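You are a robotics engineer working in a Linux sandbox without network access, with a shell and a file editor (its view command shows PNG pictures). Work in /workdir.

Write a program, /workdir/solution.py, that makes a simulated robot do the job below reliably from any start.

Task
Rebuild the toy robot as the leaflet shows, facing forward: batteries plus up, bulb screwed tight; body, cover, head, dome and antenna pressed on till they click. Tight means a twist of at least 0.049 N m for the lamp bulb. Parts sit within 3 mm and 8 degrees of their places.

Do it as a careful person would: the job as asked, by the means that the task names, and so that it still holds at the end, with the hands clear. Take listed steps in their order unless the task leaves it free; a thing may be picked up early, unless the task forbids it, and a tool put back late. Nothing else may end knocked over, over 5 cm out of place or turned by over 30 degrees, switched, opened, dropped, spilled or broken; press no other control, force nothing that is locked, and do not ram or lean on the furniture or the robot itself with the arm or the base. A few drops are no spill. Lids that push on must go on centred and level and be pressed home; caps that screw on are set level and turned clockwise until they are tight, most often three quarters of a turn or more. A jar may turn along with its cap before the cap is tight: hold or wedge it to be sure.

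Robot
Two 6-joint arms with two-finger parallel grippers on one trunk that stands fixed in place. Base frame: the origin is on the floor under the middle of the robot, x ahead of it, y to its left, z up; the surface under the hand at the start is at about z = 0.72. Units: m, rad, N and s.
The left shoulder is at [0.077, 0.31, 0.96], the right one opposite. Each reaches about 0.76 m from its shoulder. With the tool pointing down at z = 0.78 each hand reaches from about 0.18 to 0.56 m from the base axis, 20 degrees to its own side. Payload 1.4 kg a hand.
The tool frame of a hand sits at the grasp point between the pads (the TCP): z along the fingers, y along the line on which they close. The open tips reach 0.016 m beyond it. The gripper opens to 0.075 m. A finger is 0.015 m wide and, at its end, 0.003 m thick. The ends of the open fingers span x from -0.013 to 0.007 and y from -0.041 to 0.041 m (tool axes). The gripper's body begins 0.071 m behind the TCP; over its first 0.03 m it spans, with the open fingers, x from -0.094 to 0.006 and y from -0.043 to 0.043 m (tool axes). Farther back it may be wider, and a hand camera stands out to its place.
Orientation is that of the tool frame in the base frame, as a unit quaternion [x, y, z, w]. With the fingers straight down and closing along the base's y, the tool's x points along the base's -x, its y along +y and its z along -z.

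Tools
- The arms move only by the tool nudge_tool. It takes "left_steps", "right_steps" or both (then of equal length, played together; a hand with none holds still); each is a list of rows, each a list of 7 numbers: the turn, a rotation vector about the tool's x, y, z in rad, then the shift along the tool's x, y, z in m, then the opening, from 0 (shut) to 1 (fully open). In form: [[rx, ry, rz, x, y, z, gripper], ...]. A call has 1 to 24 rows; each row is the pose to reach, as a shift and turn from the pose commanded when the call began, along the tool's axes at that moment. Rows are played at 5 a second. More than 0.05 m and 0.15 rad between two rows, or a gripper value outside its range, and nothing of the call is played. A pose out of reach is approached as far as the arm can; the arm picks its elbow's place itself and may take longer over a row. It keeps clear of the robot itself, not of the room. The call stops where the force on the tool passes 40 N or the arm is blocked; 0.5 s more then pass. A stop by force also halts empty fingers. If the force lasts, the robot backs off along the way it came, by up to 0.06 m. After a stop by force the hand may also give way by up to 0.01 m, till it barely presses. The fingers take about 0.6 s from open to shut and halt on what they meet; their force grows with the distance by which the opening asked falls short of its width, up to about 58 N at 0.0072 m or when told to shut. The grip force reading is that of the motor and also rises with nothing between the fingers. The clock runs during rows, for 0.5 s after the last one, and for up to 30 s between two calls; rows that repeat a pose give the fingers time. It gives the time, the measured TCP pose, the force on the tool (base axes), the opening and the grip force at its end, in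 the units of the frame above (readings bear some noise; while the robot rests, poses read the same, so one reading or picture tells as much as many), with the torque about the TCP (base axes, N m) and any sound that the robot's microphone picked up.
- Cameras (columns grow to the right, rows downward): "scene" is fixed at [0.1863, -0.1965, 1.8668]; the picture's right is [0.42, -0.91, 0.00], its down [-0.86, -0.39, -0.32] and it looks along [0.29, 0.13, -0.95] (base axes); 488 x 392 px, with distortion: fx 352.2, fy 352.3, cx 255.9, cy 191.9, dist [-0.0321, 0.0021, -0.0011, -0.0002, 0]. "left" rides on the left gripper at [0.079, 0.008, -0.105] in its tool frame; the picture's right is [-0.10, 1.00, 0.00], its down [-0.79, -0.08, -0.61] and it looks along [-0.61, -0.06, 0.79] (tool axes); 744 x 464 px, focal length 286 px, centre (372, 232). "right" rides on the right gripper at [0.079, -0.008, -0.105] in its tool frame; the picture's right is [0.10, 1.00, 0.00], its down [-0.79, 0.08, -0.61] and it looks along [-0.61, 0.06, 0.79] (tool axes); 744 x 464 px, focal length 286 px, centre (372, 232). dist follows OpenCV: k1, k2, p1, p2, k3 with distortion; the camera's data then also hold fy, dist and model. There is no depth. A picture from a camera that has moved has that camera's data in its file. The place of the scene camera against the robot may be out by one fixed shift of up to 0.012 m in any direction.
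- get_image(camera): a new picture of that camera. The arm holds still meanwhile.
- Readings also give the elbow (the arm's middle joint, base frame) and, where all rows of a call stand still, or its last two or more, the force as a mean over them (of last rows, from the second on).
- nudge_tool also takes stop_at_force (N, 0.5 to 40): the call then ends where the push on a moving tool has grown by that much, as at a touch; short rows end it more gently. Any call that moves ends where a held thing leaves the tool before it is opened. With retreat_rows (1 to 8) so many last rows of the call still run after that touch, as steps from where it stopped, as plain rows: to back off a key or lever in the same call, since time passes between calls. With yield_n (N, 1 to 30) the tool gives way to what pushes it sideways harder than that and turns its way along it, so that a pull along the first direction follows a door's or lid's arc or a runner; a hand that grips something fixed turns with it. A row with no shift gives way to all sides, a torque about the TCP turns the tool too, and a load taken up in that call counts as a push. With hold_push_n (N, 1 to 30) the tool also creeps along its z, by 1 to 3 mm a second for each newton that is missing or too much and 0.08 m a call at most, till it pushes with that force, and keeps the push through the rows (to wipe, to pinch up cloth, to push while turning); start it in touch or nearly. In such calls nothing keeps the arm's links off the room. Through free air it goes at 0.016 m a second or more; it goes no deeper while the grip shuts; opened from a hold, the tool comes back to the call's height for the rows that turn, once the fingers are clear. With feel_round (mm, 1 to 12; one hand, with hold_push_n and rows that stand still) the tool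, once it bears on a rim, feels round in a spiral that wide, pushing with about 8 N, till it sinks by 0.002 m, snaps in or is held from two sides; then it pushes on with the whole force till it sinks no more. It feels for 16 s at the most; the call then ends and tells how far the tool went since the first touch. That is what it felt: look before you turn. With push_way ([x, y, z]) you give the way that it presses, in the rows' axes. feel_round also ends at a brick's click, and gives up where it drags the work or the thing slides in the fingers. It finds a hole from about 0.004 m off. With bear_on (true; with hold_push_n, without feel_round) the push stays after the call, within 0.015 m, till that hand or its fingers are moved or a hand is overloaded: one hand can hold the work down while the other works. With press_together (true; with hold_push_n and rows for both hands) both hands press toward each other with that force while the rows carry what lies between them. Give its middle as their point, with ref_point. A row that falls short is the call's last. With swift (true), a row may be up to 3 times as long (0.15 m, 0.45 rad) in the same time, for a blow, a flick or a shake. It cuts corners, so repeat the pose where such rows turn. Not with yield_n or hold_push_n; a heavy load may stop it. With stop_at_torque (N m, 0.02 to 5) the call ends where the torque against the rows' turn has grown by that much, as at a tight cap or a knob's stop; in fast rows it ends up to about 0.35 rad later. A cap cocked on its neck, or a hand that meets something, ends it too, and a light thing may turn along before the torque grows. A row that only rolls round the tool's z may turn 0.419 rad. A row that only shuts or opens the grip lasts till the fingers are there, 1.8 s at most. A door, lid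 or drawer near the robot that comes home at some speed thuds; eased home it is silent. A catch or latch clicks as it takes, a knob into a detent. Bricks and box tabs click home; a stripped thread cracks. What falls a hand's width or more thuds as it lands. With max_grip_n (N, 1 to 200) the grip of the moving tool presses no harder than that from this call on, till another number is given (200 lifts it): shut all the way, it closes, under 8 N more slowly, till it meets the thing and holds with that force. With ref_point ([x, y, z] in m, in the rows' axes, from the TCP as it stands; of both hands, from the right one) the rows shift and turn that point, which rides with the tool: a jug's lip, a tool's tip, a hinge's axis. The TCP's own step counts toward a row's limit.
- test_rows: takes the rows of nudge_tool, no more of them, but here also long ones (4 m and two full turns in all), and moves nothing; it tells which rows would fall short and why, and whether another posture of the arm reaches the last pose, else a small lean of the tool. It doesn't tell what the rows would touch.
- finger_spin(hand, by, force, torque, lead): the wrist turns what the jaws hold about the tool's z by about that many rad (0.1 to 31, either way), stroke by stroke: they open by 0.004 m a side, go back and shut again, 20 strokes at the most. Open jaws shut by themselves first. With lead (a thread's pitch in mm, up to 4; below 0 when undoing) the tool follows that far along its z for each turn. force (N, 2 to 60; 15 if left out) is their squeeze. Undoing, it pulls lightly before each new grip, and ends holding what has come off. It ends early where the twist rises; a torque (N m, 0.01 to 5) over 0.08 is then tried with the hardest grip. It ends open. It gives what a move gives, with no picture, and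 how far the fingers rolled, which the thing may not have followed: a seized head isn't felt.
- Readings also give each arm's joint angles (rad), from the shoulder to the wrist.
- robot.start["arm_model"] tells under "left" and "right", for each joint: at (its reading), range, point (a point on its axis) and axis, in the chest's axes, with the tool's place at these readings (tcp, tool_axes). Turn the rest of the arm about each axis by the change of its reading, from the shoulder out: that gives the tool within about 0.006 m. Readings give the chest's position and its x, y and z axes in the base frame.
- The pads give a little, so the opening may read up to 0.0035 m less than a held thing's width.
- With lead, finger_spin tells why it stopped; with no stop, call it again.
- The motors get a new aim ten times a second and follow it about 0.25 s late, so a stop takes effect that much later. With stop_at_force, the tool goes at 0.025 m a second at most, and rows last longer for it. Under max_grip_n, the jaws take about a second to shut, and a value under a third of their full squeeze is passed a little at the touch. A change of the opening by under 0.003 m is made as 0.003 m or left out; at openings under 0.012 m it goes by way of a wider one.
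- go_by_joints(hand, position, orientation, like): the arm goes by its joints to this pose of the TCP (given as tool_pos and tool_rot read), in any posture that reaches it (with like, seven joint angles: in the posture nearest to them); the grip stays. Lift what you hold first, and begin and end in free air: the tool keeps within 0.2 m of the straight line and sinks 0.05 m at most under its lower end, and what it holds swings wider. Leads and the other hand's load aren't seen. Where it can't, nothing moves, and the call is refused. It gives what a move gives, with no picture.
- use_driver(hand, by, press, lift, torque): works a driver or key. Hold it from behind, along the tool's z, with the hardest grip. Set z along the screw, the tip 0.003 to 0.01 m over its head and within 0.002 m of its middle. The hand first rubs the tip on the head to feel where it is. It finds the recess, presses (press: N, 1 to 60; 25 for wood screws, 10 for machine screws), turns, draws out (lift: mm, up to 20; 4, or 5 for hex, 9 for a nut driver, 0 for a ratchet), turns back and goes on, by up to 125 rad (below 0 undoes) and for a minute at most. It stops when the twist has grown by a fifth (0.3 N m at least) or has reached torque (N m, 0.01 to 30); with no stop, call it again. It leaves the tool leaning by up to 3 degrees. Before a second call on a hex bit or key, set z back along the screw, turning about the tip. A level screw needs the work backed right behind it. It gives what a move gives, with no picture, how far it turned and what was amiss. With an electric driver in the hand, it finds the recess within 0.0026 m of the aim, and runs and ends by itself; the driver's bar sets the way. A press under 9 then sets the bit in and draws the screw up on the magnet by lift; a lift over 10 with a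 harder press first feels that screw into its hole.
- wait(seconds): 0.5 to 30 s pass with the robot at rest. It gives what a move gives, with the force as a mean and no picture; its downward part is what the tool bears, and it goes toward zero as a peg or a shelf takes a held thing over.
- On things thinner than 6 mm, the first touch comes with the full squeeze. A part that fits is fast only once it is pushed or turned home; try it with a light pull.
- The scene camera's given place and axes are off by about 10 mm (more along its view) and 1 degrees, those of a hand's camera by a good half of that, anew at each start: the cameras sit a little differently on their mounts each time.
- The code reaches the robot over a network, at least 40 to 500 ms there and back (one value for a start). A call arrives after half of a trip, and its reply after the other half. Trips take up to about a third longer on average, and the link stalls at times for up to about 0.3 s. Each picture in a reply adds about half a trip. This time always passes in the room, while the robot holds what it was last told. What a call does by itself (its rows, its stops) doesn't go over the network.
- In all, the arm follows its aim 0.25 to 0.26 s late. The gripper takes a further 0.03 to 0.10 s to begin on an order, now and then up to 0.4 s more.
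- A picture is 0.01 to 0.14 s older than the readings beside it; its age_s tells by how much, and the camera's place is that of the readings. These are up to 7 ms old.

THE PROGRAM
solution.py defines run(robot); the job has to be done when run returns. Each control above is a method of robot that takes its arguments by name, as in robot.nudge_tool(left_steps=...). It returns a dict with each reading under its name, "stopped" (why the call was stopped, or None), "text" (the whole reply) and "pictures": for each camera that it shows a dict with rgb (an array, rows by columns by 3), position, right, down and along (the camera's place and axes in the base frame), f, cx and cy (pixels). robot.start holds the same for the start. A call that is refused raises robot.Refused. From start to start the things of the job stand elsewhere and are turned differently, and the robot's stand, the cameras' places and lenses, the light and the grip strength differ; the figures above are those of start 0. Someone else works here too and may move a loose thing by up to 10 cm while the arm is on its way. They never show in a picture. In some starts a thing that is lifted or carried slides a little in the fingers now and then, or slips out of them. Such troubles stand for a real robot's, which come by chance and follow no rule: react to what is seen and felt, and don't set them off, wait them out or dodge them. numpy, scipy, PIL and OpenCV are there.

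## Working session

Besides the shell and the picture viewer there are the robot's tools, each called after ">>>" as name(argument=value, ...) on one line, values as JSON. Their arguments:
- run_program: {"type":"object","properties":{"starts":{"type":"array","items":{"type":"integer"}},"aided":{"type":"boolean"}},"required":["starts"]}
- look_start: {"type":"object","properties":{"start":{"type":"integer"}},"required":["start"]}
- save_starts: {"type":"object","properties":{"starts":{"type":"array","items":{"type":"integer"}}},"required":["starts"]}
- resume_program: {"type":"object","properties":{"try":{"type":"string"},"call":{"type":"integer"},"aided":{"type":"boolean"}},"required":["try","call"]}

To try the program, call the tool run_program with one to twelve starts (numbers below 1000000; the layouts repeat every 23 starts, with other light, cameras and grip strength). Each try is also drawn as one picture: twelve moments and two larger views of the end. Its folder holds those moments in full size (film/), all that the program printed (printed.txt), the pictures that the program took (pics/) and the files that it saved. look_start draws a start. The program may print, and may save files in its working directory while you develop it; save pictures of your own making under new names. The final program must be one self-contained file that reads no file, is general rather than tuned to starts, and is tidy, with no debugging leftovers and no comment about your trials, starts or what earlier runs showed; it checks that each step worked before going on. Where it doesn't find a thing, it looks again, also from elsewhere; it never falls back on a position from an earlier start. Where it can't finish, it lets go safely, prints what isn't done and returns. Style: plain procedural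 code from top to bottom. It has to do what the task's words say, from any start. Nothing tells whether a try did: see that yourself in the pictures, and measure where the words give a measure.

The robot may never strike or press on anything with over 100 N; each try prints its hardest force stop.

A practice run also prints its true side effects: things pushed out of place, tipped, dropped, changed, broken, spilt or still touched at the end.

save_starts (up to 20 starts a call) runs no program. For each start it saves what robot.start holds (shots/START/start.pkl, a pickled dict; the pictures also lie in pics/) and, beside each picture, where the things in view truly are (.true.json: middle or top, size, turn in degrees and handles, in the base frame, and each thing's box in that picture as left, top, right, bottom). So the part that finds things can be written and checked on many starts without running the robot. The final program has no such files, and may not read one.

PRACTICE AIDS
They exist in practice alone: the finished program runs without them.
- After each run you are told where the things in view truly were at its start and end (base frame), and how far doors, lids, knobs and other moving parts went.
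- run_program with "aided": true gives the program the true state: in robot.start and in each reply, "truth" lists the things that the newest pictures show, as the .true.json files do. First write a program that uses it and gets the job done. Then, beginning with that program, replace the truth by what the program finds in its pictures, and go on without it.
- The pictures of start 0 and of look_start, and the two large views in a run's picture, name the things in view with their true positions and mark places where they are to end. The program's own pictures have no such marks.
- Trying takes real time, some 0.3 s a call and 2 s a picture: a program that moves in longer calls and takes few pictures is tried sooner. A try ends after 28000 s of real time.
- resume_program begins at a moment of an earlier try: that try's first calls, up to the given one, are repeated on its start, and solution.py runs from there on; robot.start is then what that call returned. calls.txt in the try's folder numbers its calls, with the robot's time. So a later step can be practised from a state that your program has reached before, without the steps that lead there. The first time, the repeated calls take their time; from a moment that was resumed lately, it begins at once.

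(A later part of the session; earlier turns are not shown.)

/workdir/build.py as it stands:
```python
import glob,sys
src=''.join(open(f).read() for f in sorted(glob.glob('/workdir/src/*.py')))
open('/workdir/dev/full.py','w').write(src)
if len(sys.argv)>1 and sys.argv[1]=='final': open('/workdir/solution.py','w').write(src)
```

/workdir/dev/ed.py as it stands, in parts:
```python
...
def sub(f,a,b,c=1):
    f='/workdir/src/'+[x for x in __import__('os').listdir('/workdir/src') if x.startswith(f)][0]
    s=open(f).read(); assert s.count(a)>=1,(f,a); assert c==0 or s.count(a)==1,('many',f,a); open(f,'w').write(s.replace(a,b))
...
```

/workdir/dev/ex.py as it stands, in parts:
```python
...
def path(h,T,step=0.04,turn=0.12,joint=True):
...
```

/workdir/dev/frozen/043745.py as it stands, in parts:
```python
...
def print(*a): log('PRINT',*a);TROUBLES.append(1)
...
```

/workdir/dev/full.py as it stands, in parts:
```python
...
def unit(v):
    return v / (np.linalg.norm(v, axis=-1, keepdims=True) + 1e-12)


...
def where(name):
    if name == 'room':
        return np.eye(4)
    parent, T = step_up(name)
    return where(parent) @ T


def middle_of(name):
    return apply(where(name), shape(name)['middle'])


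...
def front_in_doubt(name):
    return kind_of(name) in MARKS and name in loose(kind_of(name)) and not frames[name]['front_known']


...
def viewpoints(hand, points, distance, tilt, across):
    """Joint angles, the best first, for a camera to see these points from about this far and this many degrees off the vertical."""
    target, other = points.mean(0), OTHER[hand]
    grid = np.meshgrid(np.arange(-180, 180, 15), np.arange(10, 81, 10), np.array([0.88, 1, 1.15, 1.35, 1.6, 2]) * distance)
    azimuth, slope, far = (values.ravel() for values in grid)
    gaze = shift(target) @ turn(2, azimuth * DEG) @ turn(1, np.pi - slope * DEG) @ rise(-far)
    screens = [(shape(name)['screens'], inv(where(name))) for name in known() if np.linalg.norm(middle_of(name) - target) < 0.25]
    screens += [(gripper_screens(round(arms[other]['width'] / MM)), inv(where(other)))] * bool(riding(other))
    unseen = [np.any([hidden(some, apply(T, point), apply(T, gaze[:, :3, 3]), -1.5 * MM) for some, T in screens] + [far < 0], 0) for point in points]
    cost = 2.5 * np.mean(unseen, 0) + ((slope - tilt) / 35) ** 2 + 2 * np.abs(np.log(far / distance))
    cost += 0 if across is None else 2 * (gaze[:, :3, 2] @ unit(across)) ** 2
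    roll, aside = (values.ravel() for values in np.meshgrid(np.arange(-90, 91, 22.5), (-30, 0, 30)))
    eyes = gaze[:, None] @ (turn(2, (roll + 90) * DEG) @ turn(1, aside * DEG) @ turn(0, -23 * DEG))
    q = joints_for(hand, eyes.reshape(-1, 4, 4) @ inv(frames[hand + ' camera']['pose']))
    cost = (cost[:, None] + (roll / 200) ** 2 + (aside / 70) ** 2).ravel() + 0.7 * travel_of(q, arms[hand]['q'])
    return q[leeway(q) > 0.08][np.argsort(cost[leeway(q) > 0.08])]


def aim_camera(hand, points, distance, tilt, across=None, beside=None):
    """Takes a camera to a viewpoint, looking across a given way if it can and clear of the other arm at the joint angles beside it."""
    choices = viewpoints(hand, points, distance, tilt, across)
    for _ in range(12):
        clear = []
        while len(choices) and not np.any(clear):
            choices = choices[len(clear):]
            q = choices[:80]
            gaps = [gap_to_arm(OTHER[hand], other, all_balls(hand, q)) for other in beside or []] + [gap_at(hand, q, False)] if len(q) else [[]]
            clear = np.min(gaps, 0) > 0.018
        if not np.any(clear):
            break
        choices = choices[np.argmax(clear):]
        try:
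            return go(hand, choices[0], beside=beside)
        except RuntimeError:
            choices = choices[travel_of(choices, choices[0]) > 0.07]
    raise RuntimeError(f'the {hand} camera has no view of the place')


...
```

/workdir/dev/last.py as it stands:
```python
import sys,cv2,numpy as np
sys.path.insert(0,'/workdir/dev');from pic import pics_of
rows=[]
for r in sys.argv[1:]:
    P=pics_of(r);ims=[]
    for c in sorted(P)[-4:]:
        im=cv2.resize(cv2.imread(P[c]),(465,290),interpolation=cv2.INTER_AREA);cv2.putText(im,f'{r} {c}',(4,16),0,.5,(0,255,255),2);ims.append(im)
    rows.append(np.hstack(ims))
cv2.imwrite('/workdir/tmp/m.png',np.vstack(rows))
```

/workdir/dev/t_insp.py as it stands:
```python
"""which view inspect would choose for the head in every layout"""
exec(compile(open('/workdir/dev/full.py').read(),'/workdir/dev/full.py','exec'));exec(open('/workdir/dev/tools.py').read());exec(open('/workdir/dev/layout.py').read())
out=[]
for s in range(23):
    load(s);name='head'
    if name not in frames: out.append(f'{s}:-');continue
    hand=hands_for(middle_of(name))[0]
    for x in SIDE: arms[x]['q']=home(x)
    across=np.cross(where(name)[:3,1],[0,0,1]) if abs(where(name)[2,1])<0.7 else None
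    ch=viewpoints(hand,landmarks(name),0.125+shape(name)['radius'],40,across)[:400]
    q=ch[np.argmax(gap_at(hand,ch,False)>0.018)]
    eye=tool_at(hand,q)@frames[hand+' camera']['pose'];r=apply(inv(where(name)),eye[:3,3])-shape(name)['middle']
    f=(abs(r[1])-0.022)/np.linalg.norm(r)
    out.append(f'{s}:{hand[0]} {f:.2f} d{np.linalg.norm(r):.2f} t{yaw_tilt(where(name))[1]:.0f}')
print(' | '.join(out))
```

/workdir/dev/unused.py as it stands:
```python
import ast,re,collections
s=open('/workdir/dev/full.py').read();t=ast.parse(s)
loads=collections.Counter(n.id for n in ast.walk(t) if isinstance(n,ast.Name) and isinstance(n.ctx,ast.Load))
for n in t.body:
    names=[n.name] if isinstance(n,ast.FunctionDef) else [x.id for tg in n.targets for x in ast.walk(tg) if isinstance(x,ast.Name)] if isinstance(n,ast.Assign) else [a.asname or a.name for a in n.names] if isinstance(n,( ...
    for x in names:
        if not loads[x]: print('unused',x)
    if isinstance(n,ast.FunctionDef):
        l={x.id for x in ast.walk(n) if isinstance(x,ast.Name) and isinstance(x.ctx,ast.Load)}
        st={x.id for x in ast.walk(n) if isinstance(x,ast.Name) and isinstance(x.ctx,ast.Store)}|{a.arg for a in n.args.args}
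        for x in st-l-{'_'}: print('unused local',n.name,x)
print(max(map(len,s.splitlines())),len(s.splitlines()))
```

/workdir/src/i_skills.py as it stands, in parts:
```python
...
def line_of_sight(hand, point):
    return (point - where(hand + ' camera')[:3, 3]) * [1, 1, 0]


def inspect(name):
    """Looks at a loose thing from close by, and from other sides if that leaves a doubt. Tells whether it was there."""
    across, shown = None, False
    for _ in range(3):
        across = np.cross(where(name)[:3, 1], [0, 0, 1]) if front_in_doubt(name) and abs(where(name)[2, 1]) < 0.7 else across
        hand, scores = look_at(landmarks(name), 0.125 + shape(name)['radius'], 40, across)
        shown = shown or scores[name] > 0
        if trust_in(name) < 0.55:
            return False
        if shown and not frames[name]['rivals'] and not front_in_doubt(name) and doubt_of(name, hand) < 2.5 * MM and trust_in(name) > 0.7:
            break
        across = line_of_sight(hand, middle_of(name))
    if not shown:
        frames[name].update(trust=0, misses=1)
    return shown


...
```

```bash
cd /workdir; export OMP_NUM_THREADS=1 OPENBLAS_NUM_THREADS=1; python - <<'EOF'
import sys; sys.path.insert(0,'/workdir/dev')
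from ed import *
sub('i',"""        across = np.cross(where(name)[:3, 1], [0, 0, 1]) if front_in_doubt(name) and abs(where(name)[2, 1]) < 0.7 else across
""","")
sub('i',"        across = line_of_sight(hand, middle_of(name))\n","        across = where(name)[:3, [0, 2]].T if front_in_doubt(name) else line_of_sight(hand, middle_of(name))\n")
sub('g',"cost += 0 if across is None else 2 * (gaze[:, :3, 2] @ unit(across)) ** 2","cost += 0 if across is None else 2 * np.sum((unit(np.atleast_2d(across)) @ gaze[:, :3, 2].T) ** 2, 0)")
sub('g',"looking across a given way if it can","looking across the given ways if it can")
EOF
python build.py; sed -i 's/    across=np.cross.*/    across=where(name)[:3,[0,2]].T/; s/load(s);name=.head./load(s);name=sys.argv[1]/; s/abs(r\[1\])-0.022/abs(r[1])-shape(name)["corners"][:,1].max()/' dev/t_insp.py; (python dev/t_insp.py head; python dev/t_insp.py base) & (python dev/t_insp.py cover;  python dev/t_insp.py panel); wait; sed -n '/^def inspect/,/^def widest/p' src/i_skills.py
```

```text
0:r 0.71 d0.16 t0 | 1:r 0.82 d0.16 t90 | 2:r 0.86 d0.17 t33 | 3:r 0.70 d0.16 t0 | 4:r 0.71 d0.16 t0 | 5:r 0.82 d0.16 t25 | 6:r 0.68 d0.17 t18 | 7:r 0.73 d0.17 t0 | 8:r 0.74 d0.17 t0 | 9:r 0.86 d0.17 t23 | 10:r 0.70 d0.17 t0 | 11:r 0.72 d0.17 t0 | 12:r 0.73 d0.17 t0 | 13:r 0.70 d0.16 t0 | 14:r 0.72 d0.17 t0 | 15:r 0.70 d0.16 t0 | 16:r 0.83 d0.17 t21 | 17:r 0.71 d0.16 t0 | 18:r 0.80 d0.16 t0 | 19:r 0.71 d0.16 t0 | 20:r 0.73 d0.16 t0 | 21:r 0.86 d0.17 t25 | 22:r 0.61 d0.17 t0
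0:r 0.63 d0.18 t0 | 1:r 0.63 d0.18 t0 | 2:r 0.63 d0.18 t0 | 3:r 0.63 d0.18 t0 | 4:r 0.63 d0.18 t0 | 5:r 0.63 d0.18 t0 | 6:r 0.63 d0.18 t0 | 7:r 0.63 d0.18 t0 | 8:r 0.63 d0.18 t0 | 9:r 0.63 d0.18 t0 | 10:r 0.63 d0.18 t0 | 11:r 0.63 d0.18 t0 | 12:r 0.63 d0.18 t0 | 13:r 0.63 d0.18 t0 | 14:r 0.63 d0.18 t0 | 15:r 0.63 d0.18 t0 | 16:r 0.63 d0.18 t0 | 17:r 0.63 d0.18 t0 | 18:r 0.63 d0.18 t0 | 19:r 0.63 d0.18 t0 | 20:r 0.63 d0.18 t0 | 21:r 0.63 d0.18 t0 | 22:r 0.63 d0.18 t0
0:l 0.87 d0.16 t0 | 1:r 0.87 d0.16 t0 | 2:l 0.87 d0.16 t0 | 3:l 0.87 d0.16 t0 | 4:r 0.87 d0.16 t0 | 5:l 0.87 d0.16 t0 | 6:r 0.87 d0.16 t0 | 7:l 0.87 d0.16 t0 | 8:l 0.87 d0.16 t0 | 9:l 0.87 d0.16 t0 | 10:l 0.87 d0.16 t0 | 11:l 0.87 d0.16 t0 | 12:l 0.69 d0.16 t0 | 13:l 0.87 d0.16 t0 | 14:l 0.86 d0.16 t0 | 15:r 0.87 d0.16 t0 | 16:l 0.87 d0.16 t0 | 17:l 0.87 d0.16 t0 | 18:l 0.87 d0.16 t0 | 19:l 0.87 d0.16 t0 | 20:l 0.87 d0.16 t0 | 21:l 0.87 d0.16 t0 | 22:l 0.87 d0.16 t0
0:r 0.65 d0.20 t0 | 1:r 0.65 d0.20 t0 | 2:r 0.64 d0.20 t0 | 3:r 0.63 d0.20 t0 | 4:r 0.63 d0.20 t0 | 5:r 0.64 d0.20 t0 | 6:r 0.64 d0.20 t0 | 7:r 0.64 d0.20 t0 | 8:r 0.64 d0.20 t0 | 9:r 0.65 d0.20 t0 | 10:r 0.64 d0.20 t0 | 11:r 0.65 d0.20 t0 | 12:r 0.64 d0.20 t0 | 13:r 0.65 d0.20 t0 | 14:r 0.63 d0.20 t0 | 15:r 0.63 d0.20 t0 | 16:r 0.65 d0.20 t0 | 17:r 0.62 d0.20 t0 | 18:r 0.65 d0.20 t0 | 19:r 0.64 d0.20 t0 | 20:r 0.65 d0.20 t0 | 21:r 0.65 d0.20 t0 | 22:r 0.63 d0.20 t0
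def inspect(name):
    """Looks at a loose thing from close by, and from other sides if that leaves a doubt. Tells whether it was there."""
    across, shown = None, False
    for _ in range(3):
        hand, scores = look_at(landmarks(name), 0.125 + shape(name)['radius'], 40, across)
        shown = shown or scores[name] > 0
        if trust_in(name) < 0.55:
            return False
        if shown and not frames[name]['rivals'] and not front_in_doubt(name) and doubt_of(name, hand) < 2.5 * MM and trust_in(name) > 0.7:
            break
        across = where(name)[:3, [0, 2]].T if front_in_doubt(name) else line_of_sight(hand, middle_of(name))
    if not shown:
        frames[name].update(trust=0, misses=1)
    return shown


def widest_opening(name, tool, width):
```

```bash
cd /workdir; export OMP_NUM_THREADS=1 OPENBLAS_NUM_THREADS=1; python build.py final; python dev/unused.py; python -c "
import importlib.util,sys
s=importlib.util.spec_from_file_location('s','/workdir/solution.py');m=importlib.util.module_from_spec(s);s.loader.exec_module(m);print('ok',m.run)"; wc -l solution.py; awk 'length>160' solution.py | wc -l; rm -rf dev/src_033; cp -r src dev/src_033; cp solution.py dev/solution_033.py; df -h /workdir | tail -1
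```

```text
unused run
162 2608
ok <function run at 0x7fb75aec22a0>
2608 solution.py
3
/dev/vda        252G   15G   67G  18% /
```

>>> run_program(starts=[300,301,304,305,306,308,315,316,317,318,320,321])

```text
start 300: the program ran to its end; ended at 2199 s after 1124 calls; force stops 0; side effects: none; picture: runs/033_start300/film.png
truly, at the start (base frame, m): track base middle [0.556, -0.174, 0.767], turned -77.0 degrees; robot leg middle [0.662, 0.185, 0.733], turned 2.0 degrees; robot leg middle [0.536, 0.103, 0.761], turned 175.0 degrees; battery middle [0.49, 0.11, 0.748], turned -90.0 degrees; battery middle [0.513, 0.17, 0.744], turned 71.0 degrees; dial panel middle [0.49, -0.012, 0.754], turned -90.0 degrees; robot arm middle [0.62, -0.315, 0.779], turned -90.0 degrees; robot arm middle [0.62, -0.42, 0.779], turned -90.0 degrees; robot body middle [0.586, -0.025, 0.762], turned -103.0 degrees; shoulder cover middle [0.552, -0.35, 0.751], turned -90.0 degrees; robot head middle [0.691, -0.497, 0.742], turned -92.0 degrees; lamp bulb middle [0.514, -0.55, 0.727], turned 37.0 degrees; lamp dome middle [0.368, -0.298, 0.739], turned 109.0 degrees; antenna middle [0.454, -0.474, 0.726], turned -180.0 degrees; foam block middle [0.555, -0.38, 0.762], turned -90.0 degrees
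truly, at the end (base frame, m): track base middle [0.334, -0.027, 0.767], turned -89.0 degrees; robot leg middle [0.333, -0.007, 0.775], turned -90.0 degrees; robot leg middle [0.334, -0.047, 0.775], turned -89.0 degrees; dial panel middle [0.313, -0.027, 0.853], turned -90.0 degrees; robot arm middle [0.333, 0.034, 0.864], turned 91.0 degrees; robot arm middle [0.335, -0.089, 0.864], turned -89.0 degrees; robot body middle [0.333, -0.027, 0.838], turned -90.0 degrees; shoulder cover middle [0.333, -0.027, 0.885], turned -89.0 degrees; robot head middle [0.334, -0.027, 0.912], turned -86.0 degrees; lamp bulb middle [0.334, -0.027, 0.937], turned -86.0 degrees; lamp dome middle [0.334, -0.027, 0.95], turned -26.0 degrees; antenna middle [0.334, -0.027, 0.985], turned 157.0 degrees; foam block middle [0.555, -0.381, 0.762], turned -90.0 degrees
Trouble: the antenna cannot be made out in the jaws.
The toy robot is built.

start 301: the program ran to its end; ended at 1779 s after 903 calls; force stops 0; side effects: none; picture: runs/033_start301/film.png
truly, at the start (base frame, m): track base middle [0.535, -0.078, 0.767], turned 58.0 degrees; robot leg middle [0.552, 0.124, 0.761], turned -117.0 degrees; robot leg middle [0.547, 0.262, 0.745], turned -66.0 degrees; battery middle [0.49, 0.21, 0.748], turned -90.0 degrees; battery middle [0.49, 0.16, 0.748], turned -90.0 degrees; dial panel middle [0.49, 0.088, 0.754], turned -90.0 degrees; robot arm middle [0.62, -0.215, 0.779], turned -90.0 degrees; robot arm middle [0.62, -0.32, 0.779], turned -90.0 degrees; robot body middle [0.605, 0.045, 0.762], turned 175.0 degrees; shoulder cover middle [0.552, -0.25, 0.751], turned -90.0 degrees; robot head middle [0.557, -0.398, 0.752], turned 96.0 degrees; lamp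 bulb middle [0.487, -0.44, 0.727], turned -143.0 degrees; lamp dome middle [0.481, -0.2, 0.755], turned -80.0 degrees; antenna middle [0.466, -0.399, 0.726], turned 19.0 degrees; red price sign middle [0.29, -0.8, 0.737], turned -90.0 degrees; foam block middle [0.555, 0.14, 0.728], turned -90.0 degrees
truly, at the end (base frame, m): track base middle [0.325, -0.041, 0.767], turned -90.0 degrees; robot leg middle [0.325, -0.021, 0.775], turned 90.0 degrees; robot leg middle [0.325, -0.061, 0.775], turned 90.0 degrees; dial panel middle [0.304, -0.041, 0.853], turned -89.0 degrees; robot arm middle [0.325, 0.021, 0.864], turned 91.0 degrees; robot arm middle [0.325, -0.102, 0.864], turned -89.0 degrees; robot body middle [0.324, -0.041, 0.838], turned -90.0 degrees; shoulder cover middle [0.324, -0.041, 0.885], turned -89.0 degrees; robot head middle [0.325, -0.041, 0.912], turned -93.0 degrees; lamp dome middle [0.325, -0.041, 0.95], turned 32.0 degrees; antenna middle [0.325, -0.041, 0.985], turned -83.0 degrees; foam block middle [0.556, -0.28, 0.762], turned -90.0 degrees; foam block middle [0.555, 0.14, 0.728], turned -90.0 degrees; blue t-shirt middle [0.563, -0.671, 0.752], its own corners (two of the hem, then the upper outer ends) [[0.484, -0.675, 0.721], [0.556, -0.667, 0.721], [0.612, -0.769, 0.721], [0.508, -0.594, 0.721]], the middle of its top edge [0.647, -0.693, 0.725], 21% lying open
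The toy robot is built.

start 304: the program ran to its end; ended at 2316 s after 1123 calls; force stops 0; side effects: none; picture: runs/033_start304/film.png
truly, at the start (base frame, m): track base middle [0.591, -0.085, 0.767], turned -83.0 degrees; robot leg middle [0.477, 0.3, 0.745], turned 31.0 degrees; robot leg middle [0.571, 0.273, 0.745], turned 18.0 degrees; battery middle [0.491, 0.246, 0.744], turned 167.0 degrees; battery middle [0.492, 0.156, 0.748], turned -90.0 degrees; dial panel middle [0.492, 0.084, 0.754], turned -90.0 degrees; robot arm middle [0.62, -0.215, 0.779], turned -90.0 degrees; robot arm middle [0.62, -0.32, 0.779], turned -90.0 degrees; robot body middle [0.607, 0.066, 0.762], turned 149.0 degrees; shoulder cover middle [0.553, -0.25, 0.751], turned -90.0 degrees; robot head middle [0.576, -0.409, 0.749], turned -15.0 degrees; lamp bulb middle [0.45, -0.362, 0.727], turned -179.0 degrees; lamp dome middle [0.484, -0.198, 0.755], turned 3.0 degrees; antenna middle [0.487, -0.41, 0.726], turned 102.0 degrees; foam block middle [0.555, -0.28, 0.762], turned -90.0 degrees; foam block middle [0.557, 0.137, 0.728], turned -90.0 degrees
truly, at the end (base frame, m): track base middle [0.322, -0.031, 0.767], turned -89.0 degrees; robot leg middle [0.323, -0.052, 0.775], turned 91.0 degrees; robot leg middle [0.321, -0.011, 0.775], turned -88.0 degrees; robot arm middle [0.32, 0.03, 0.864], turned 92.0 degrees; robot arm middle [0.324, -0.093, 0.864], turned -88.0 degrees; robot body middle [0.321, -0.031, 0.838], turned -89.0 degrees; shoulder cover middle [0.321, -0.031, 0.885], turned -88.0 degrees; robot head middle [0.322, -0.031, 0.912], turned -92.0 degrees; lamp dome middle [0.322, -0.031, 0.95], turned -13.0 degrees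; antenna middle [0.322, -0.031, 0.985], turned -99.0 degrees; foam block middle [0.555, -0.28, 0.762], turned -90.0 degrees; blue t-shirt middle [0.563, -0.671, 0.752], its own corners (two of the hem, then the upper outer ends) [[0.484, -0.675, 0.721], [0.556, -0.667, 0.721], [0.612, -0.769, 0.721], [0.508, -0.594, 0.721]], the middle of its top edge [0.647, -0.693, 0.725], 21% lying open
Trouble: the jaws did not shut squarely on the leg.
Trouble: the left arm was stopped (stopped in row 7 (left hand): the held thing left the tool; the commanded pose is now the measured one).
Trouble: the left arm was stopped (stopped in row 16 (left hand): the held thing left the tool; the commanded pose is now the measured one).
Trouble: the fingers did not get round the arm.
Trouble: the right arm was stopped (stopped in row 10 (right hand): the held thing left the tool; the commanded pose is now the measured one).
The toy robot is built.

start 305: the program ran to its end; ended at 1725 s after 860 calls; force stops 0; side effects: none; picture: runs/033_start305/film.png
truly, at the start (base frame, m): track base middle [0.596, -0.171, 0.767], turned -56.0 degrees; robot leg middle [0.506, 0.206, 0.745], turned 140.0 degrees; robot leg middle [0.52, 0.084, 0.761], turned 8.0 degrees; battery middle [0.42, 0.182, 0.744], turned -78.0 degrees; battery middle [0.445, 0.058, 0.748], turned -90.0 degrees; dial panel middle [0.445, -0.014, 0.754], turned -90.0 degrees; robot arm middle [0.57, -0.315, 0.779], turned -90.0 degrees; robot arm middle [0.57, -0.42, 0.779], turned -90.0 degrees; robot body middle [0.504, -0.022, 0.762], turned 110.0 degrees; shoulder cover middle [0.502, -0.35, 0.751], turned -90.0 degrees; robot head middle [0.536, -0.504, 0.751], turned -146.0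 degrees; lamp bulb middle [0.43, -0.512, 0.727], turned 86.0 degrees; lamp dome middle [0.317, -0.315, 0.74], turned 56.0 degrees; antenna middle [0.343, -0.373, 0.726], turned 68.0 degrees; foam block middle [0.505, -0.38, 0.762], turned -90.0 degrees
truly, at the end (base frame, m): track base middle [0.308, -0.043, 0.767], turned -91.0 degrees; robot leg middle [0.308, -0.064, 0.775], turned -90.0 degrees; robot leg middle [0.308, -0.023, 0.775], turned 90.0 degrees; robot arm middle [0.308, -0.105, 0.864], turned -90.0 degrees; robot arm middle [0.308, 0.018, 0.864], turned 90.0 degrees; robot body middle [0.307, -0.043, 0.838], turned -90.0 degrees; shoulder cover middle [0.307, -0.043, 0.885], turned -90.0 degrees; robot head middle [0.308, -0.043, 0.912], turned -93.0 degrees; lamp dome middle [0.308, -0.043, 0.95], turned -136.0 degrees; antenna middle [0.308, -0.043, 0.985], turned -71.0 degrees; foam block middle [0.505, -0.381, 0.762], turned -90.0 degrees
Trouble: the fingers did not get round the arm.
The toy robot is built.

start 306: the program ran to its end; ended at 1964 s after 964 calls; force stops 0; side effects: none; picture: runs/033_start306/film.png
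truly, at the start (base frame, m): track base middle [0.577, -0.063, 0.767], turned -40.0 degrees; robot leg middle [0.589, 0.273, 0.745], turned -48.0 degrees; robot leg middle [0.577, 0.197, 0.761], turned -89.0 degrees; battery middle [0.491, 0.26, 0.744], turned -76.0 degrees; battery middle [0.547, 0.276, 0.744], turned -85.0 degrees; dial panel middle [0.49, 0.088, 0.754], turned -90.0 degrees; robot arm middle [0.62, -0.215, 0.779], turned -90.0 degrees; robot arm middle [0.62, -0.32, 0.779], turned -90.0 degrees; robot body middle [0.64, 0.093, 0.762], turned -135.0 degrees; shoulder cover middle [0.552, -0.25, 0.751], turned -90.0 degrees; robot head middle [0.513, -0.351, 0.757], turned 171.0 degrees; lamp bulb middle [0.485, -0.402, 0.727], turned -156.0 degrees; lamp dome middle [0.37, -0.155, 0.74], turned -113.0 degrees; antenna middle [0.451, -0.36, 0.726], turned 169.0 degrees; foam block middle [0.555, -0.28, 0.762], turned -90.0 degrees; foam block middle [0.555, 0.14, 0.728], turned -90.0 degrees
truly, at the end (base frame, m): track base middle [0.311, -0.043, 0.767], turned -91.0 degrees; robot leg middle [0.312, -0.023, 0.775], turned 89.0 degrees; robot leg middle [0.311, -0.063, 0.775], turned -92.0 degrees; robot arm middle [0.31, -0.105, 0.864], turned -91.0 degrees; robot arm middle [0.312, 0.018, 0.864], turned 89.0 degrees; robot body middle [0.311, -0.043, 0.838], turned -91.0 degrees; shoulder cover middle [0.311, -0.043, 0.885], turned -91.0 degrees; robot head middle [0.311, -0.043, 0.912], turned -94.0 degrees; lamp bulb middle [0.311, -0.043, 0.937], turned 120.0 degrees; lamp dome middle [0.311, -0.043, 0.95], turned -2.0 degrees; antenna middle [0.311, -0.043, 0.985], turned -28.0 degrees; foam block middle [0.555, -0.281, 0.762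], turned -90.0 degrees; blue t-shirt middle [0.563, -0.671, 0.752], its own corners (two of the hem, then the upper outer ends) [[0.484, -0.675, 0.721], [0.556, -0.667, 0.721], [0.612, -0.769, 0.721], [0.508, -0.594, 0.721]], the middle of its top edge [0.647, -0.693, 0.725], 21% lying open; foam block middle [0.555, 0.14, 0.728], turned -90.0 degrees
Trouble: a pose is out of the right arm's reach.
The toy robot is built.

start 308: the program ran to its end; ended at 1956 s after 937 calls; force stops 0; side effects: none; picture: runs/033_start308/film.png
truly, at the start (base frame, m): track base middle [0.49, -0.121, 0.767], turned -60.0 degrees; robot leg middle [0.604, 0.186, 0.761], turned -65.0 degrees; robot leg middle [0.506, 0.233, 0.735], turned -173.0 degrees; battery middle [0.45, 0.151, 0.748], turned -87.0 degrees; battery middle [0.458, 0.224, 0.744], turned -60.0 degrees; dial panel middle [0.457, 0.029, 0.754], turned -87.0 degrees; robot arm middle [0.57, -0.265, 0.779], turned -90.0 degrees; robot arm middle [0.57, -0.37, 0.779], turned -90.0 degrees; robot body middle [0.517, 0.033, 0.762], turned -75.0 degrees; shoulder cover middle [0.502, -0.3, 0.751], turned -90.0 degrees; robot head middle [0.502, -0.448, 0.752], turned 109.0 degrees; lamp bulb middle [0.437, -0.355, 0.742], turned -90.0 degrees; lamp dome middle [0.356, -0.238, 0.739], turned -164.0 degrees; antenna middle [0.503, -0.514, 0.726], turned 71.0 degrees; foam block middle [0.505, -0.33, 0.762], turned -90.0 degrees; foam block middle [0.519, 0.085, 0.728], turned -87.0 degrees
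truly, at the end (base frame, m): track base middle [0.315, -0.045, 0.767], turned -90.0 degrees; robot leg middle [0.315, -0.025, 0.775], turned 89.0 degrees; robot leg middle [0.315, -0.066, 0.775], turned 90.0 degrees; dial panel middle [0.294, -0.045, 0.853], turned -90.0 degrees; robot arm middle [0.315, -0.107, 0.864], turned -90.0 degrees; robot arm middle [0.315, 0.016, 0.864], turned 90.0 degrees; robot body middle [0.315, -0.045, 0.838], turned -90.0 degrees; shoulder cover middle [0.315, -0.045, 0.885], turned -90.0 degrees; robot head middle [0.315, -0.045, 0.912], turned -93.0 degrees; lamp dome middle [0.315, -0.045, 0.95], turned 150.0 degrees; antenna middle [0.315, -0.045, 0.985], turned -163.0 degrees; foam block middle [0.505, -0.33, 0.762], turned -90.0 degrees; blue t-shirt middle [0.513, -0.721, 0.752], its own corners (two of the hem, then the upper outer ends) [[0.434, -0.725, 0.721], [0.506, -0.717, 0.721], [0.562, -0.819, 0.721], [0.458, -0.644, 0.721]], the middle of its top edge [0.597, -0.743, 0.725], 21% lying open
The toy robot is built.

start 315: the program ran to its end; ended at 2326 s after 970 calls; force stops 0; side effects: none; picture: runs/033_start315/film.png
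truly, at the start (base frame, m): track base middle [0.588, -0.073, 0.767], turned -4.0 degrees; robot leg middle [0.705, 0.142, 0.735], turned -123.0 degrees; robot leg middle [0.481, 0.186, 0.761], turned -174.0 degrees; battery middle [0.563, 0.25, 0.744], turned 50.0 degrees; battery middle [0.499, 0.263, 0.744], turned 111.0 degrees; dial panel middle [0.49, 0.088, 0.754], turned -90.0 degrees; robot arm middle [0.62, -0.215, 0.779], turned -90.0 degrees; robot arm middle [0.62, -0.32, 0.779], turned -90.0 degrees; robot body middle [0.569, 0.085, 0.762], turned -129.0 degrees; shoulder cover middle [0.552, -0.25, 0.751], turned -90.0 degrees; robot head middle [0.573, -0.41, 0.749], turned 103.0 degrees; lamp bulb middle [0.49, -0.397, 0.727], turned 72.0 degrees; lamp dome middle [0.367, -0.224, 0.739], turned 91.0 degrees; antenna middle [0.492, -0.474, 0.726], turned -122.0 degrees; red price sign middle [0.29, -0.8, 0.737], turned -90.0 degrees; green size sign middle [0.37, -0.8, 0.737], turned -90.0 degrees
truly, at the end (base frame, m): track base middle [0.315, -0.038, 0.767], turned -91.0 degrees; robot leg middle [0.316, -0.018, 0.775], turned 89.0 degrees; robot leg middle [0.315, -0.058, 0.775], turned 89.0 degrees; robot arm middle [0.314, -0.099, 0.864], turned -91.0 degrees; robot arm middle [0.316, 0.024, 0.864], turned 89.0 degrees; robot body middle [0.315, -0.038, 0.838], turned -91.0 degrees; shoulder cover middle [0.315, -0.038, 0.885], turned -91.0 degrees; robot head middle [0.315, -0.038, 0.912], turned -94.0 degrees; lamp dome middle [0.315, -0.038, 0.95], turned 38.0 degrees; antenna middle [0.315, -0.038, 0.985], turned -99.0 degrees; foam block middle [0.555, -0.279, 0.762], turned -90.0 degrees; blue t-shirt middle [0.563, -0.671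, 0.752], its own corners (two of the hem, then the upper outer ends) [[0.484, -0.675, 0.721], [0.556, -0.667, 0.721], [0.612, -0.769, 0.721], [0.508, -0.594, 0.721]], the middle of its top edge [0.647, -0.693, 0.725], 21% lying open; foam block middle [0.555, 0.14, 0.728], turned -90.0 degrees
The toy robot is built.

start 316: the program ran to its end; ended at 927 s after 395 calls; force stops 0; side effects: none; picture: runs/033_start316/film.png
truly, at the start (base frame, m): track base middle [0.645, -0.076, 0.767], turned 163.0 degrees; robot leg middle [0.698, 0.159, 0.733], turned -170.0 degrees; robot leg middle [0.545, 0.146, 0.761], turned 15.0 degrees; battery middle [0.52, 0.25, 0.744], turned 154.0 degrees; battery middle [0.482, 0.149, 0.748], turned -95.0 degrees; dial panel middle [0.475, 0.078, 0.754], turned -95.0 degrees; robot arm middle [0.614, -0.219, 0.779], turned -92.0 degrees; robot arm middle [0.611, -0.324, 0.779], turned -92.0 degrees; robot body middle [0.625, 0.073, 0.762], turned 9.0 degrees; shoulder cover middle [0.546, -0.251, 0.751], turned -92.0 degrees; robot head middle [0.54, -0.351, 0.757], turned -2.0 degrees; lamp bulb middle [0.482, -0.446, 0.727], turned -28.0 degrees; lamp dome middle [0.459, -0.196, 0.755], turned 161.0 degrees; antenna middle [0.454, -0.407, 0.726], turned -5.0 degrees; foam block middle [0.547, -0.281, 0.762], turned -92.0 degrees
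truly, at the end (base frame, m): track base middle [0.326, -0.044, 0.767], turned -136.0 degrees; robot leg middle [0.802, 0.098, 0.733], turned -88.0 degrees; robot leg middle [0.311, -0.058, 0.775], turned 44.0 degrees; battery middle [0.52, 0.25, 0.744], turned 154.0 degrees; battery middle [0.478, 0.118, 0.748], turned -96.0 degrees; dial panel middle [0.471, 0.047, 0.754], turned -95.0 degrees; robot arm middle [0.614, -0.219, 0.779], turned -92.0 degrees; robot arm middle [0.611, -0.324, 0.779], turned -92.0 degrees; robot body middle [0.333, 0.129, 0.746], turned 45.0 degrees; shoulder cover middle [0.546, -0.251, 0.751], turned -92.0 degrees; robot head middle [0.54, -0.351, 0.757], turned -2.0 degrees; lamp bulb middle [0.482, -0.446, 0.727], turned -28.0 degrees; lamp dome middle [0.459, -0.196, 0.755], turned 161.0 degrees; antenna middle [0.454, -0.407, 0.726], turned -5.0 degrees; foam block middle [0.547, -0.281, 0.762], turned -92.0 degrees; blue t-shirt middle [0.563, -0.671, 0.752], its own corners (two of the hem, then the upper outer ends) [[0.484, -0.675, 0.721], [0.556, -0.667, 0.721], [0.612, -0.769, 0.721], [0.508, -0.594, 0.721]], the middle of its top edge [0.647, -0.693, 0.725], 21% lying open
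Trouble: the fingers did not get round the base.
Trouble: the fingers did not get round the leg.
Trouble: the leg cannot be gripped as it lies.
Trouble: the leg cannot be gripped as it lies.
Trouble: the leg cannot be gripped as it lies.
Trouble: the leg cannot be gripped as it lies.
Trouble: the leg cannot be gripped as it lies.
Trouble: the leg cannot be gripped as it lies.
Trouble: the leg cannot be gripped as it lies.
Trouble: the leg cannot be gripped as it lies.
Trouble: the leg cannot be gripped as it lies.
Trouble: the leg cannot be gripped as it lies.
Trouble: the leg cannot be gripped as it lies.
Not done: leg, body, battery, battery, panel, cover, arm, arm, head, bulb, dome, antenna.

start 317: the program ran to its end; ended at 1962 s after 883 calls; force stops 0; side effects: none; picture: runs/033_start317/film.png
truly, at the start (base frame, m): track base middle [0.663, -0.116, 0.767], turned -94.0 degrees; robot leg middle [0.579, 0.243, 0.733], turned -171.0 degrees; robot leg middle [0.562, 0.098, 0.761], turned 102.0 degrees; battery middle [0.556, 0.214, 0.744], turned -54.0 degrees; battery middle [0.502, 0.095, 0.748], turned -86.0 degrees; dial panel middle [0.507, 0.023, 0.754], turned -86.0 degrees; robot arm middle [0.62, -0.265, 0.779], turned -90.0 degrees; robot arm middle [0.62, -0.37, 0.779], turned -90.0 degrees; robot body middle [0.645, 0.026, 0.762], turned -132.0 degrees; shoulder cover middle [0.552, -0.3, 0.751], turned -90.0 degrees; robot head middle [0.574, -0.479, 0.741], turned -36.0 degrees; lamp bulb middle [0.473, -0.449, 0.727], turned 42.0 degrees; lamp dome middle [0.479, -0.298, 0.755], turned -129.0 degrees; antenna middle [0.459, -0.499, 0.726], turned 174.0 degrees; red price sign middle [0.29, -0.85, 0.737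], turned -90.0 degrees; green size sign middle [0.37, -0.85, 0.737], turned -90.0 degrees
truly, at the end (base frame, m): track base middle [0.316, -0.045, 0.767], turned -91.0 degrees; robot leg middle [0.316, -0.025, 0.775], turned -91.0 degrees; robot leg middle [0.316, -0.065, 0.775], turned 89.0 degrees; robot arm middle [0.316, -0.107, 0.864], turned -90.0 degrees; robot arm middle [0.316, 0.016, 0.864], turned 90.0 degrees; robot body middle [0.315, -0.045, 0.838], turned -90.0 degrees; shoulder cover middle [0.315, -0.045, 0.885], turned -90.0 degrees; robot head middle [0.316, -0.045, 0.912], turned -91.0 degrees; lamp dome middle [0.316, -0.045, 0.95], turned 160.0 degrees; antenna middle [0.316, -0.045, 0.985], turned -110.0 degrees; foam block middle [0.555, -0.33, 0.762], turned -90.0 degrees
The toy robot is built.

start 318: the program ran to its end; ended at 1774 s after 909 calls; force stops 0; side effects: none; picture: runs/033_start318/film.png
truly, at the start (base frame, m): track base middle [0.602, -0.072, 0.767], turned -39.0 degrees; robot leg middle [0.623, 0.174, 0.761], turned -162.0 degrees; robot leg middle [0.576, 0.278, 0.745], turned -115.0 degrees; battery middle [0.49, 0.21, 0.748], turned -90.0 degrees; battery middle [0.49, 0.16, 0.748], turned -90.0 degrees; dial panel middle [0.49, 0.088, 0.754], turned -90.0 degrees; robot arm middle [0.62, -0.215, 0.779], turned -90.0 degrees; robot arm middle [0.62, -0.32, 0.779], turned -90.0 degrees; robot body middle [0.584, 0.082, 0.762], turned -20.0 degrees; shoulder cover middle [0.552, -0.25, 0.751], turned -90.0 degrees; robot head middle [0.566, -0.413, 0.741], turned -151.0 degrees; lamp bulb middle [0.478, -0.394, 0.727], turned 3.0 degrees; lamp dome middle [0.473, -0.24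, 0.755], turned -30.0 degrees; antenna middle [0.445, -0.349, 0.726], turned 158.0 degrees; foam block middle [0.555, -0.28, 0.762], turned -90.0 degrees; foam block middle [0.555, 0.14, 0.728], turned -90.0 degrees
truly, at the end (base frame, m): track base middle [0.33, -0.037, 0.767], turned -90.0 degrees; robot leg middle [0.33, -0.017, 0.775], turned 90.0 degrees; robot leg middle [0.33, -0.057, 0.775], turned -90.0 degrees; dial panel middle [0.309, -0.037, 0.853], turned -89.0 degrees; robot arm middle [0.328, 0.025, 0.864], turned 91.0 degrees; robot arm middle [0.331, -0.098, 0.864], turned -89.0 degrees; robot body middle [0.329, -0.037, 0.838], turned -89.0 degrees; shoulder cover middle [0.329, -0.037, 0.885], turned -89.0 degrees; robot head middle [0.33, -0.037, 0.912], turned -92.0 degrees; lamp dome middle [0.33, -0.037, 0.95], turned 40.0 degrees; antenna middle [0.33, -0.037, 0.985], turned -51.0 degrees; foam block middle [0.555, -0.28, 0.762], turned -90.0 degrees; foam block middle [0.555, 0.14, 0.728], turned -90.0 degrees; blue t-shirt middle [0.563, -0.671, 0.752], its own corners (two of the hem, then the upper outer ends) [[0.484, -0.675, 0.721], [0.556, -0.667, 0.721], [0.612, -0.769, 0.721], [0.508, -0.594, 0.721]], the middle of its top edge [0.647, -0.693, 0.725], 21% lying open
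Trouble: the left arm was stopped (stopped in row 10 (left hand): the held thing left the tool; the commanded pose is now the measured one).
The toy robot is built.

start 320: the program ran to its end; ended at 2217 s after 1115 calls; force stops 0; side effects: none; picture: runs/033_start320/film.png
truly, at the start (base frame, m): track base middle [0.551, -0.028, 0.767], turned 3.0 degrees; robot leg middle [0.566, 0.353, 0.745], turned -47.0 degrees; robot leg middle [0.571, 0.207, 0.761], turned 178.0 degrees; battery middle [0.488, 0.248, 0.748], turned -96.0 degrees; battery middle [0.52, 0.308, 0.744], turned -105.0 degrees; dial panel middle [0.475, 0.126, 0.754], turned -96.0 degrees; robot arm middle [0.62, -0.165, 0.779], turned -90.0 degrees; robot arm middle [0.62, -0.27, 0.779], turned -90.0 degrees; robot body middle [0.539, 0.126, 0.762], turned -114.0 degrees; shoulder cover middle [0.552, -0.2, 0.751], turned -90.0 degrees; robot head middle [0.647, -0.361, 0.749], turned 36.0 degrees; lamp bulb middle [0.483, -0.347, 0.727], turned 32.0 degrees; lamp dome middle [0.37, -0.192, 0.739], turned 115.0 degrees; antenna middle [0.668, -0.275, 0.726], turned 94.0 degrees; foam block middle [0.555, -0.23, 0.762], turned -90.0 degrees; foam block middle [0.545, 0.171, 0.728], turned -96.0 degrees
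truly, at the end (base frame, m): track base middle [0.323, -0.039, 0.767], turned -90.0 degrees; robot leg middle [0.323, -0.059, 0.775], turned 90.0 degrees; robot leg middle [0.323, -0.019, 0.775], turned -90.0 degrees; dial panel middle [0.302, -0.039, 0.853], turned -90.0 degrees; robot arm middle [0.323, -0.1, 0.864], turned -90.0 degrees; robot arm middle [0.323, 0.022, 0.864], turned 90.0 degrees; robot body middle [0.322, -0.039, 0.838], turned -90.0 degrees; shoulder cover middle [0.322, -0.039, 0.885], turned -90.0 degrees; robot head middle [0.323, -0.039, 0.912], turned -92.0 degrees; foam block middle [0.53, -0.204, 0.762], turned -91.0 degrees; blue t-shirt middle [0.563, -0.621, 0.752], its own corners (two of the hem, then the upper outer ends) [[0.484, -0.625, 0.721], [0.556, -0.617, 0.721], [0.612, -0.719, 0.721], [0.508, -0.544, 0.721]], the middle of its top edge [0.647, -0.643, 0.725], 21% lying open; foam block middle [0.545, 0.171, 0.728], turned -96.0 degrees; red price sign middle [0.29, -0.75, 0.737], turned -90.0 degrees; green size sign middle [0.37, -0.75, 0.737], turned -90.0 degrees
The toy robot is built.

start 321: the program ran to its end; ended at 1749 s after 928 calls; force stops 0; side effects: none; picture: runs/033_start321/film.png
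truly, at the start (base frame, m): track base middle [0.599, -0.082, 0.767], turned 159.0 degrees; robot leg middle [0.546, 0.125, 0.761], turned -33.0 degrees; robot leg middle [0.575, 0.276, 0.745], turned 102.0 degrees; battery middle [0.499, 0.203, 0.748], turned -94.0 degrees; battery middle [0.521, 0.249, 0.744], turned 116.0 degrees; dial panel middle [0.49, 0.081, 0.754], turned -94.0 degrees; robot arm middle [0.62, -0.215, 0.779], turned -90.0 degrees; robot arm middle [0.62, -0.32, 0.779], turned -90.0 degrees; robot body middle [0.643, 0.073, 0.762], turned 66.0 degrees; shoulder cover middle [0.552, -0.25, 0.751], turned -90.0 degrees; robot head middle [0.516, -0.376, 0.757], turned 15.0 degrees; lamp bulb middle [0.659, -0.334, 0.727], turned -13.0 degrees; lamp dome middle [0.412, -0.094, 0.739], turned -129.0 degrees; antenna middle [0.543, -0.469, 0.726], turned -71.0 degrees; foam block middle [0.555, -0.28, 0.762], turned -90.0 degrees
truly, at the end (base frame, m): track base middle [0.315, -0.046, 0.767], turned -90.0 degrees; robot leg middle [0.315, -0.066, 0.775], turned -89.0 degrees; robot leg middle [0.315, -0.026, 0.775], turned 91.0 degrees; robot arm middle [0.314, 0.015, 0.864], turned 91.0 degrees; robot arm middle [0.316, -0.107, 0.864], turned -89.0 degrees; robot body middle [0.315, -0.046, 0.838], turned -89.0 degrees; shoulder cover middle [0.315, -0.046, 0.885], turned -89.0 degrees; robot head middle [0.315, -0.046, 0.912], turned -92.0 degrees; lamp dome middle [0.315, -0.046, 0.95], turned -55.0 degrees; antenna middle [0.315, -0.046, 0.985], turned -71.0 degrees; foam block middle [0.534, -0.255, 0.762], turned -90.0 degrees; blue t-shirt middle [0.563, -0.671, 0.752], its own corners (two of the hem, then the upper outer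 ends) [[0.484, -0.675, 0.721], [0.556, -0.667, 0.721], [0.612, -0.769, 0.721], [0.508, -0.594, 0.721]], the middle of its top edge [0.647, -0.693, 0.725], 21% lying open
The toy robot is built.
```

```bash
cd /workdir; cmp solution.py dev/solution_033.py && echo same; export OMP_NUM_THREADS=1 OPENBLAS_NUM_THREADS=1; python dev/last.py 033_start320; ls runs/033_start320 runs/033_start316; cat runs/033_start316/printed.txt | head -80
```

```text
same
runs/033_start316:
calls.txt
film
film.png
pics
printed.txt
solution.py

runs/033_start320:
calls.txt
film
film.png
pics
printed.txt
solution.py
Trouble: the fingers did not get round the base.
Trouble: the fingers did not get round the leg.
Trouble: the leg cannot be gripped as it lies.
Trouble: the leg cannot be gripped as it lies.
Trouble: the leg cannot be gripped as it lies.
Trouble: the leg cannot be gripped as it lies.
Trouble: the leg cannot be gripped as it lies.
Trouble: the leg cannot be gripped as it lies.
Trouble: the leg cannot be gripped as it lies.
Trouble: the leg cannot be gripped as it lies.
Trouble: the leg cannot be gripped as it lies.
Trouble: the leg cannot be gripped as it lies.
Trouble: the leg cannot be gripped as it lies.
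Not done: leg, body, battery, battery, panel, cover, arm, arm, head, bulb, dome, antenna.
```

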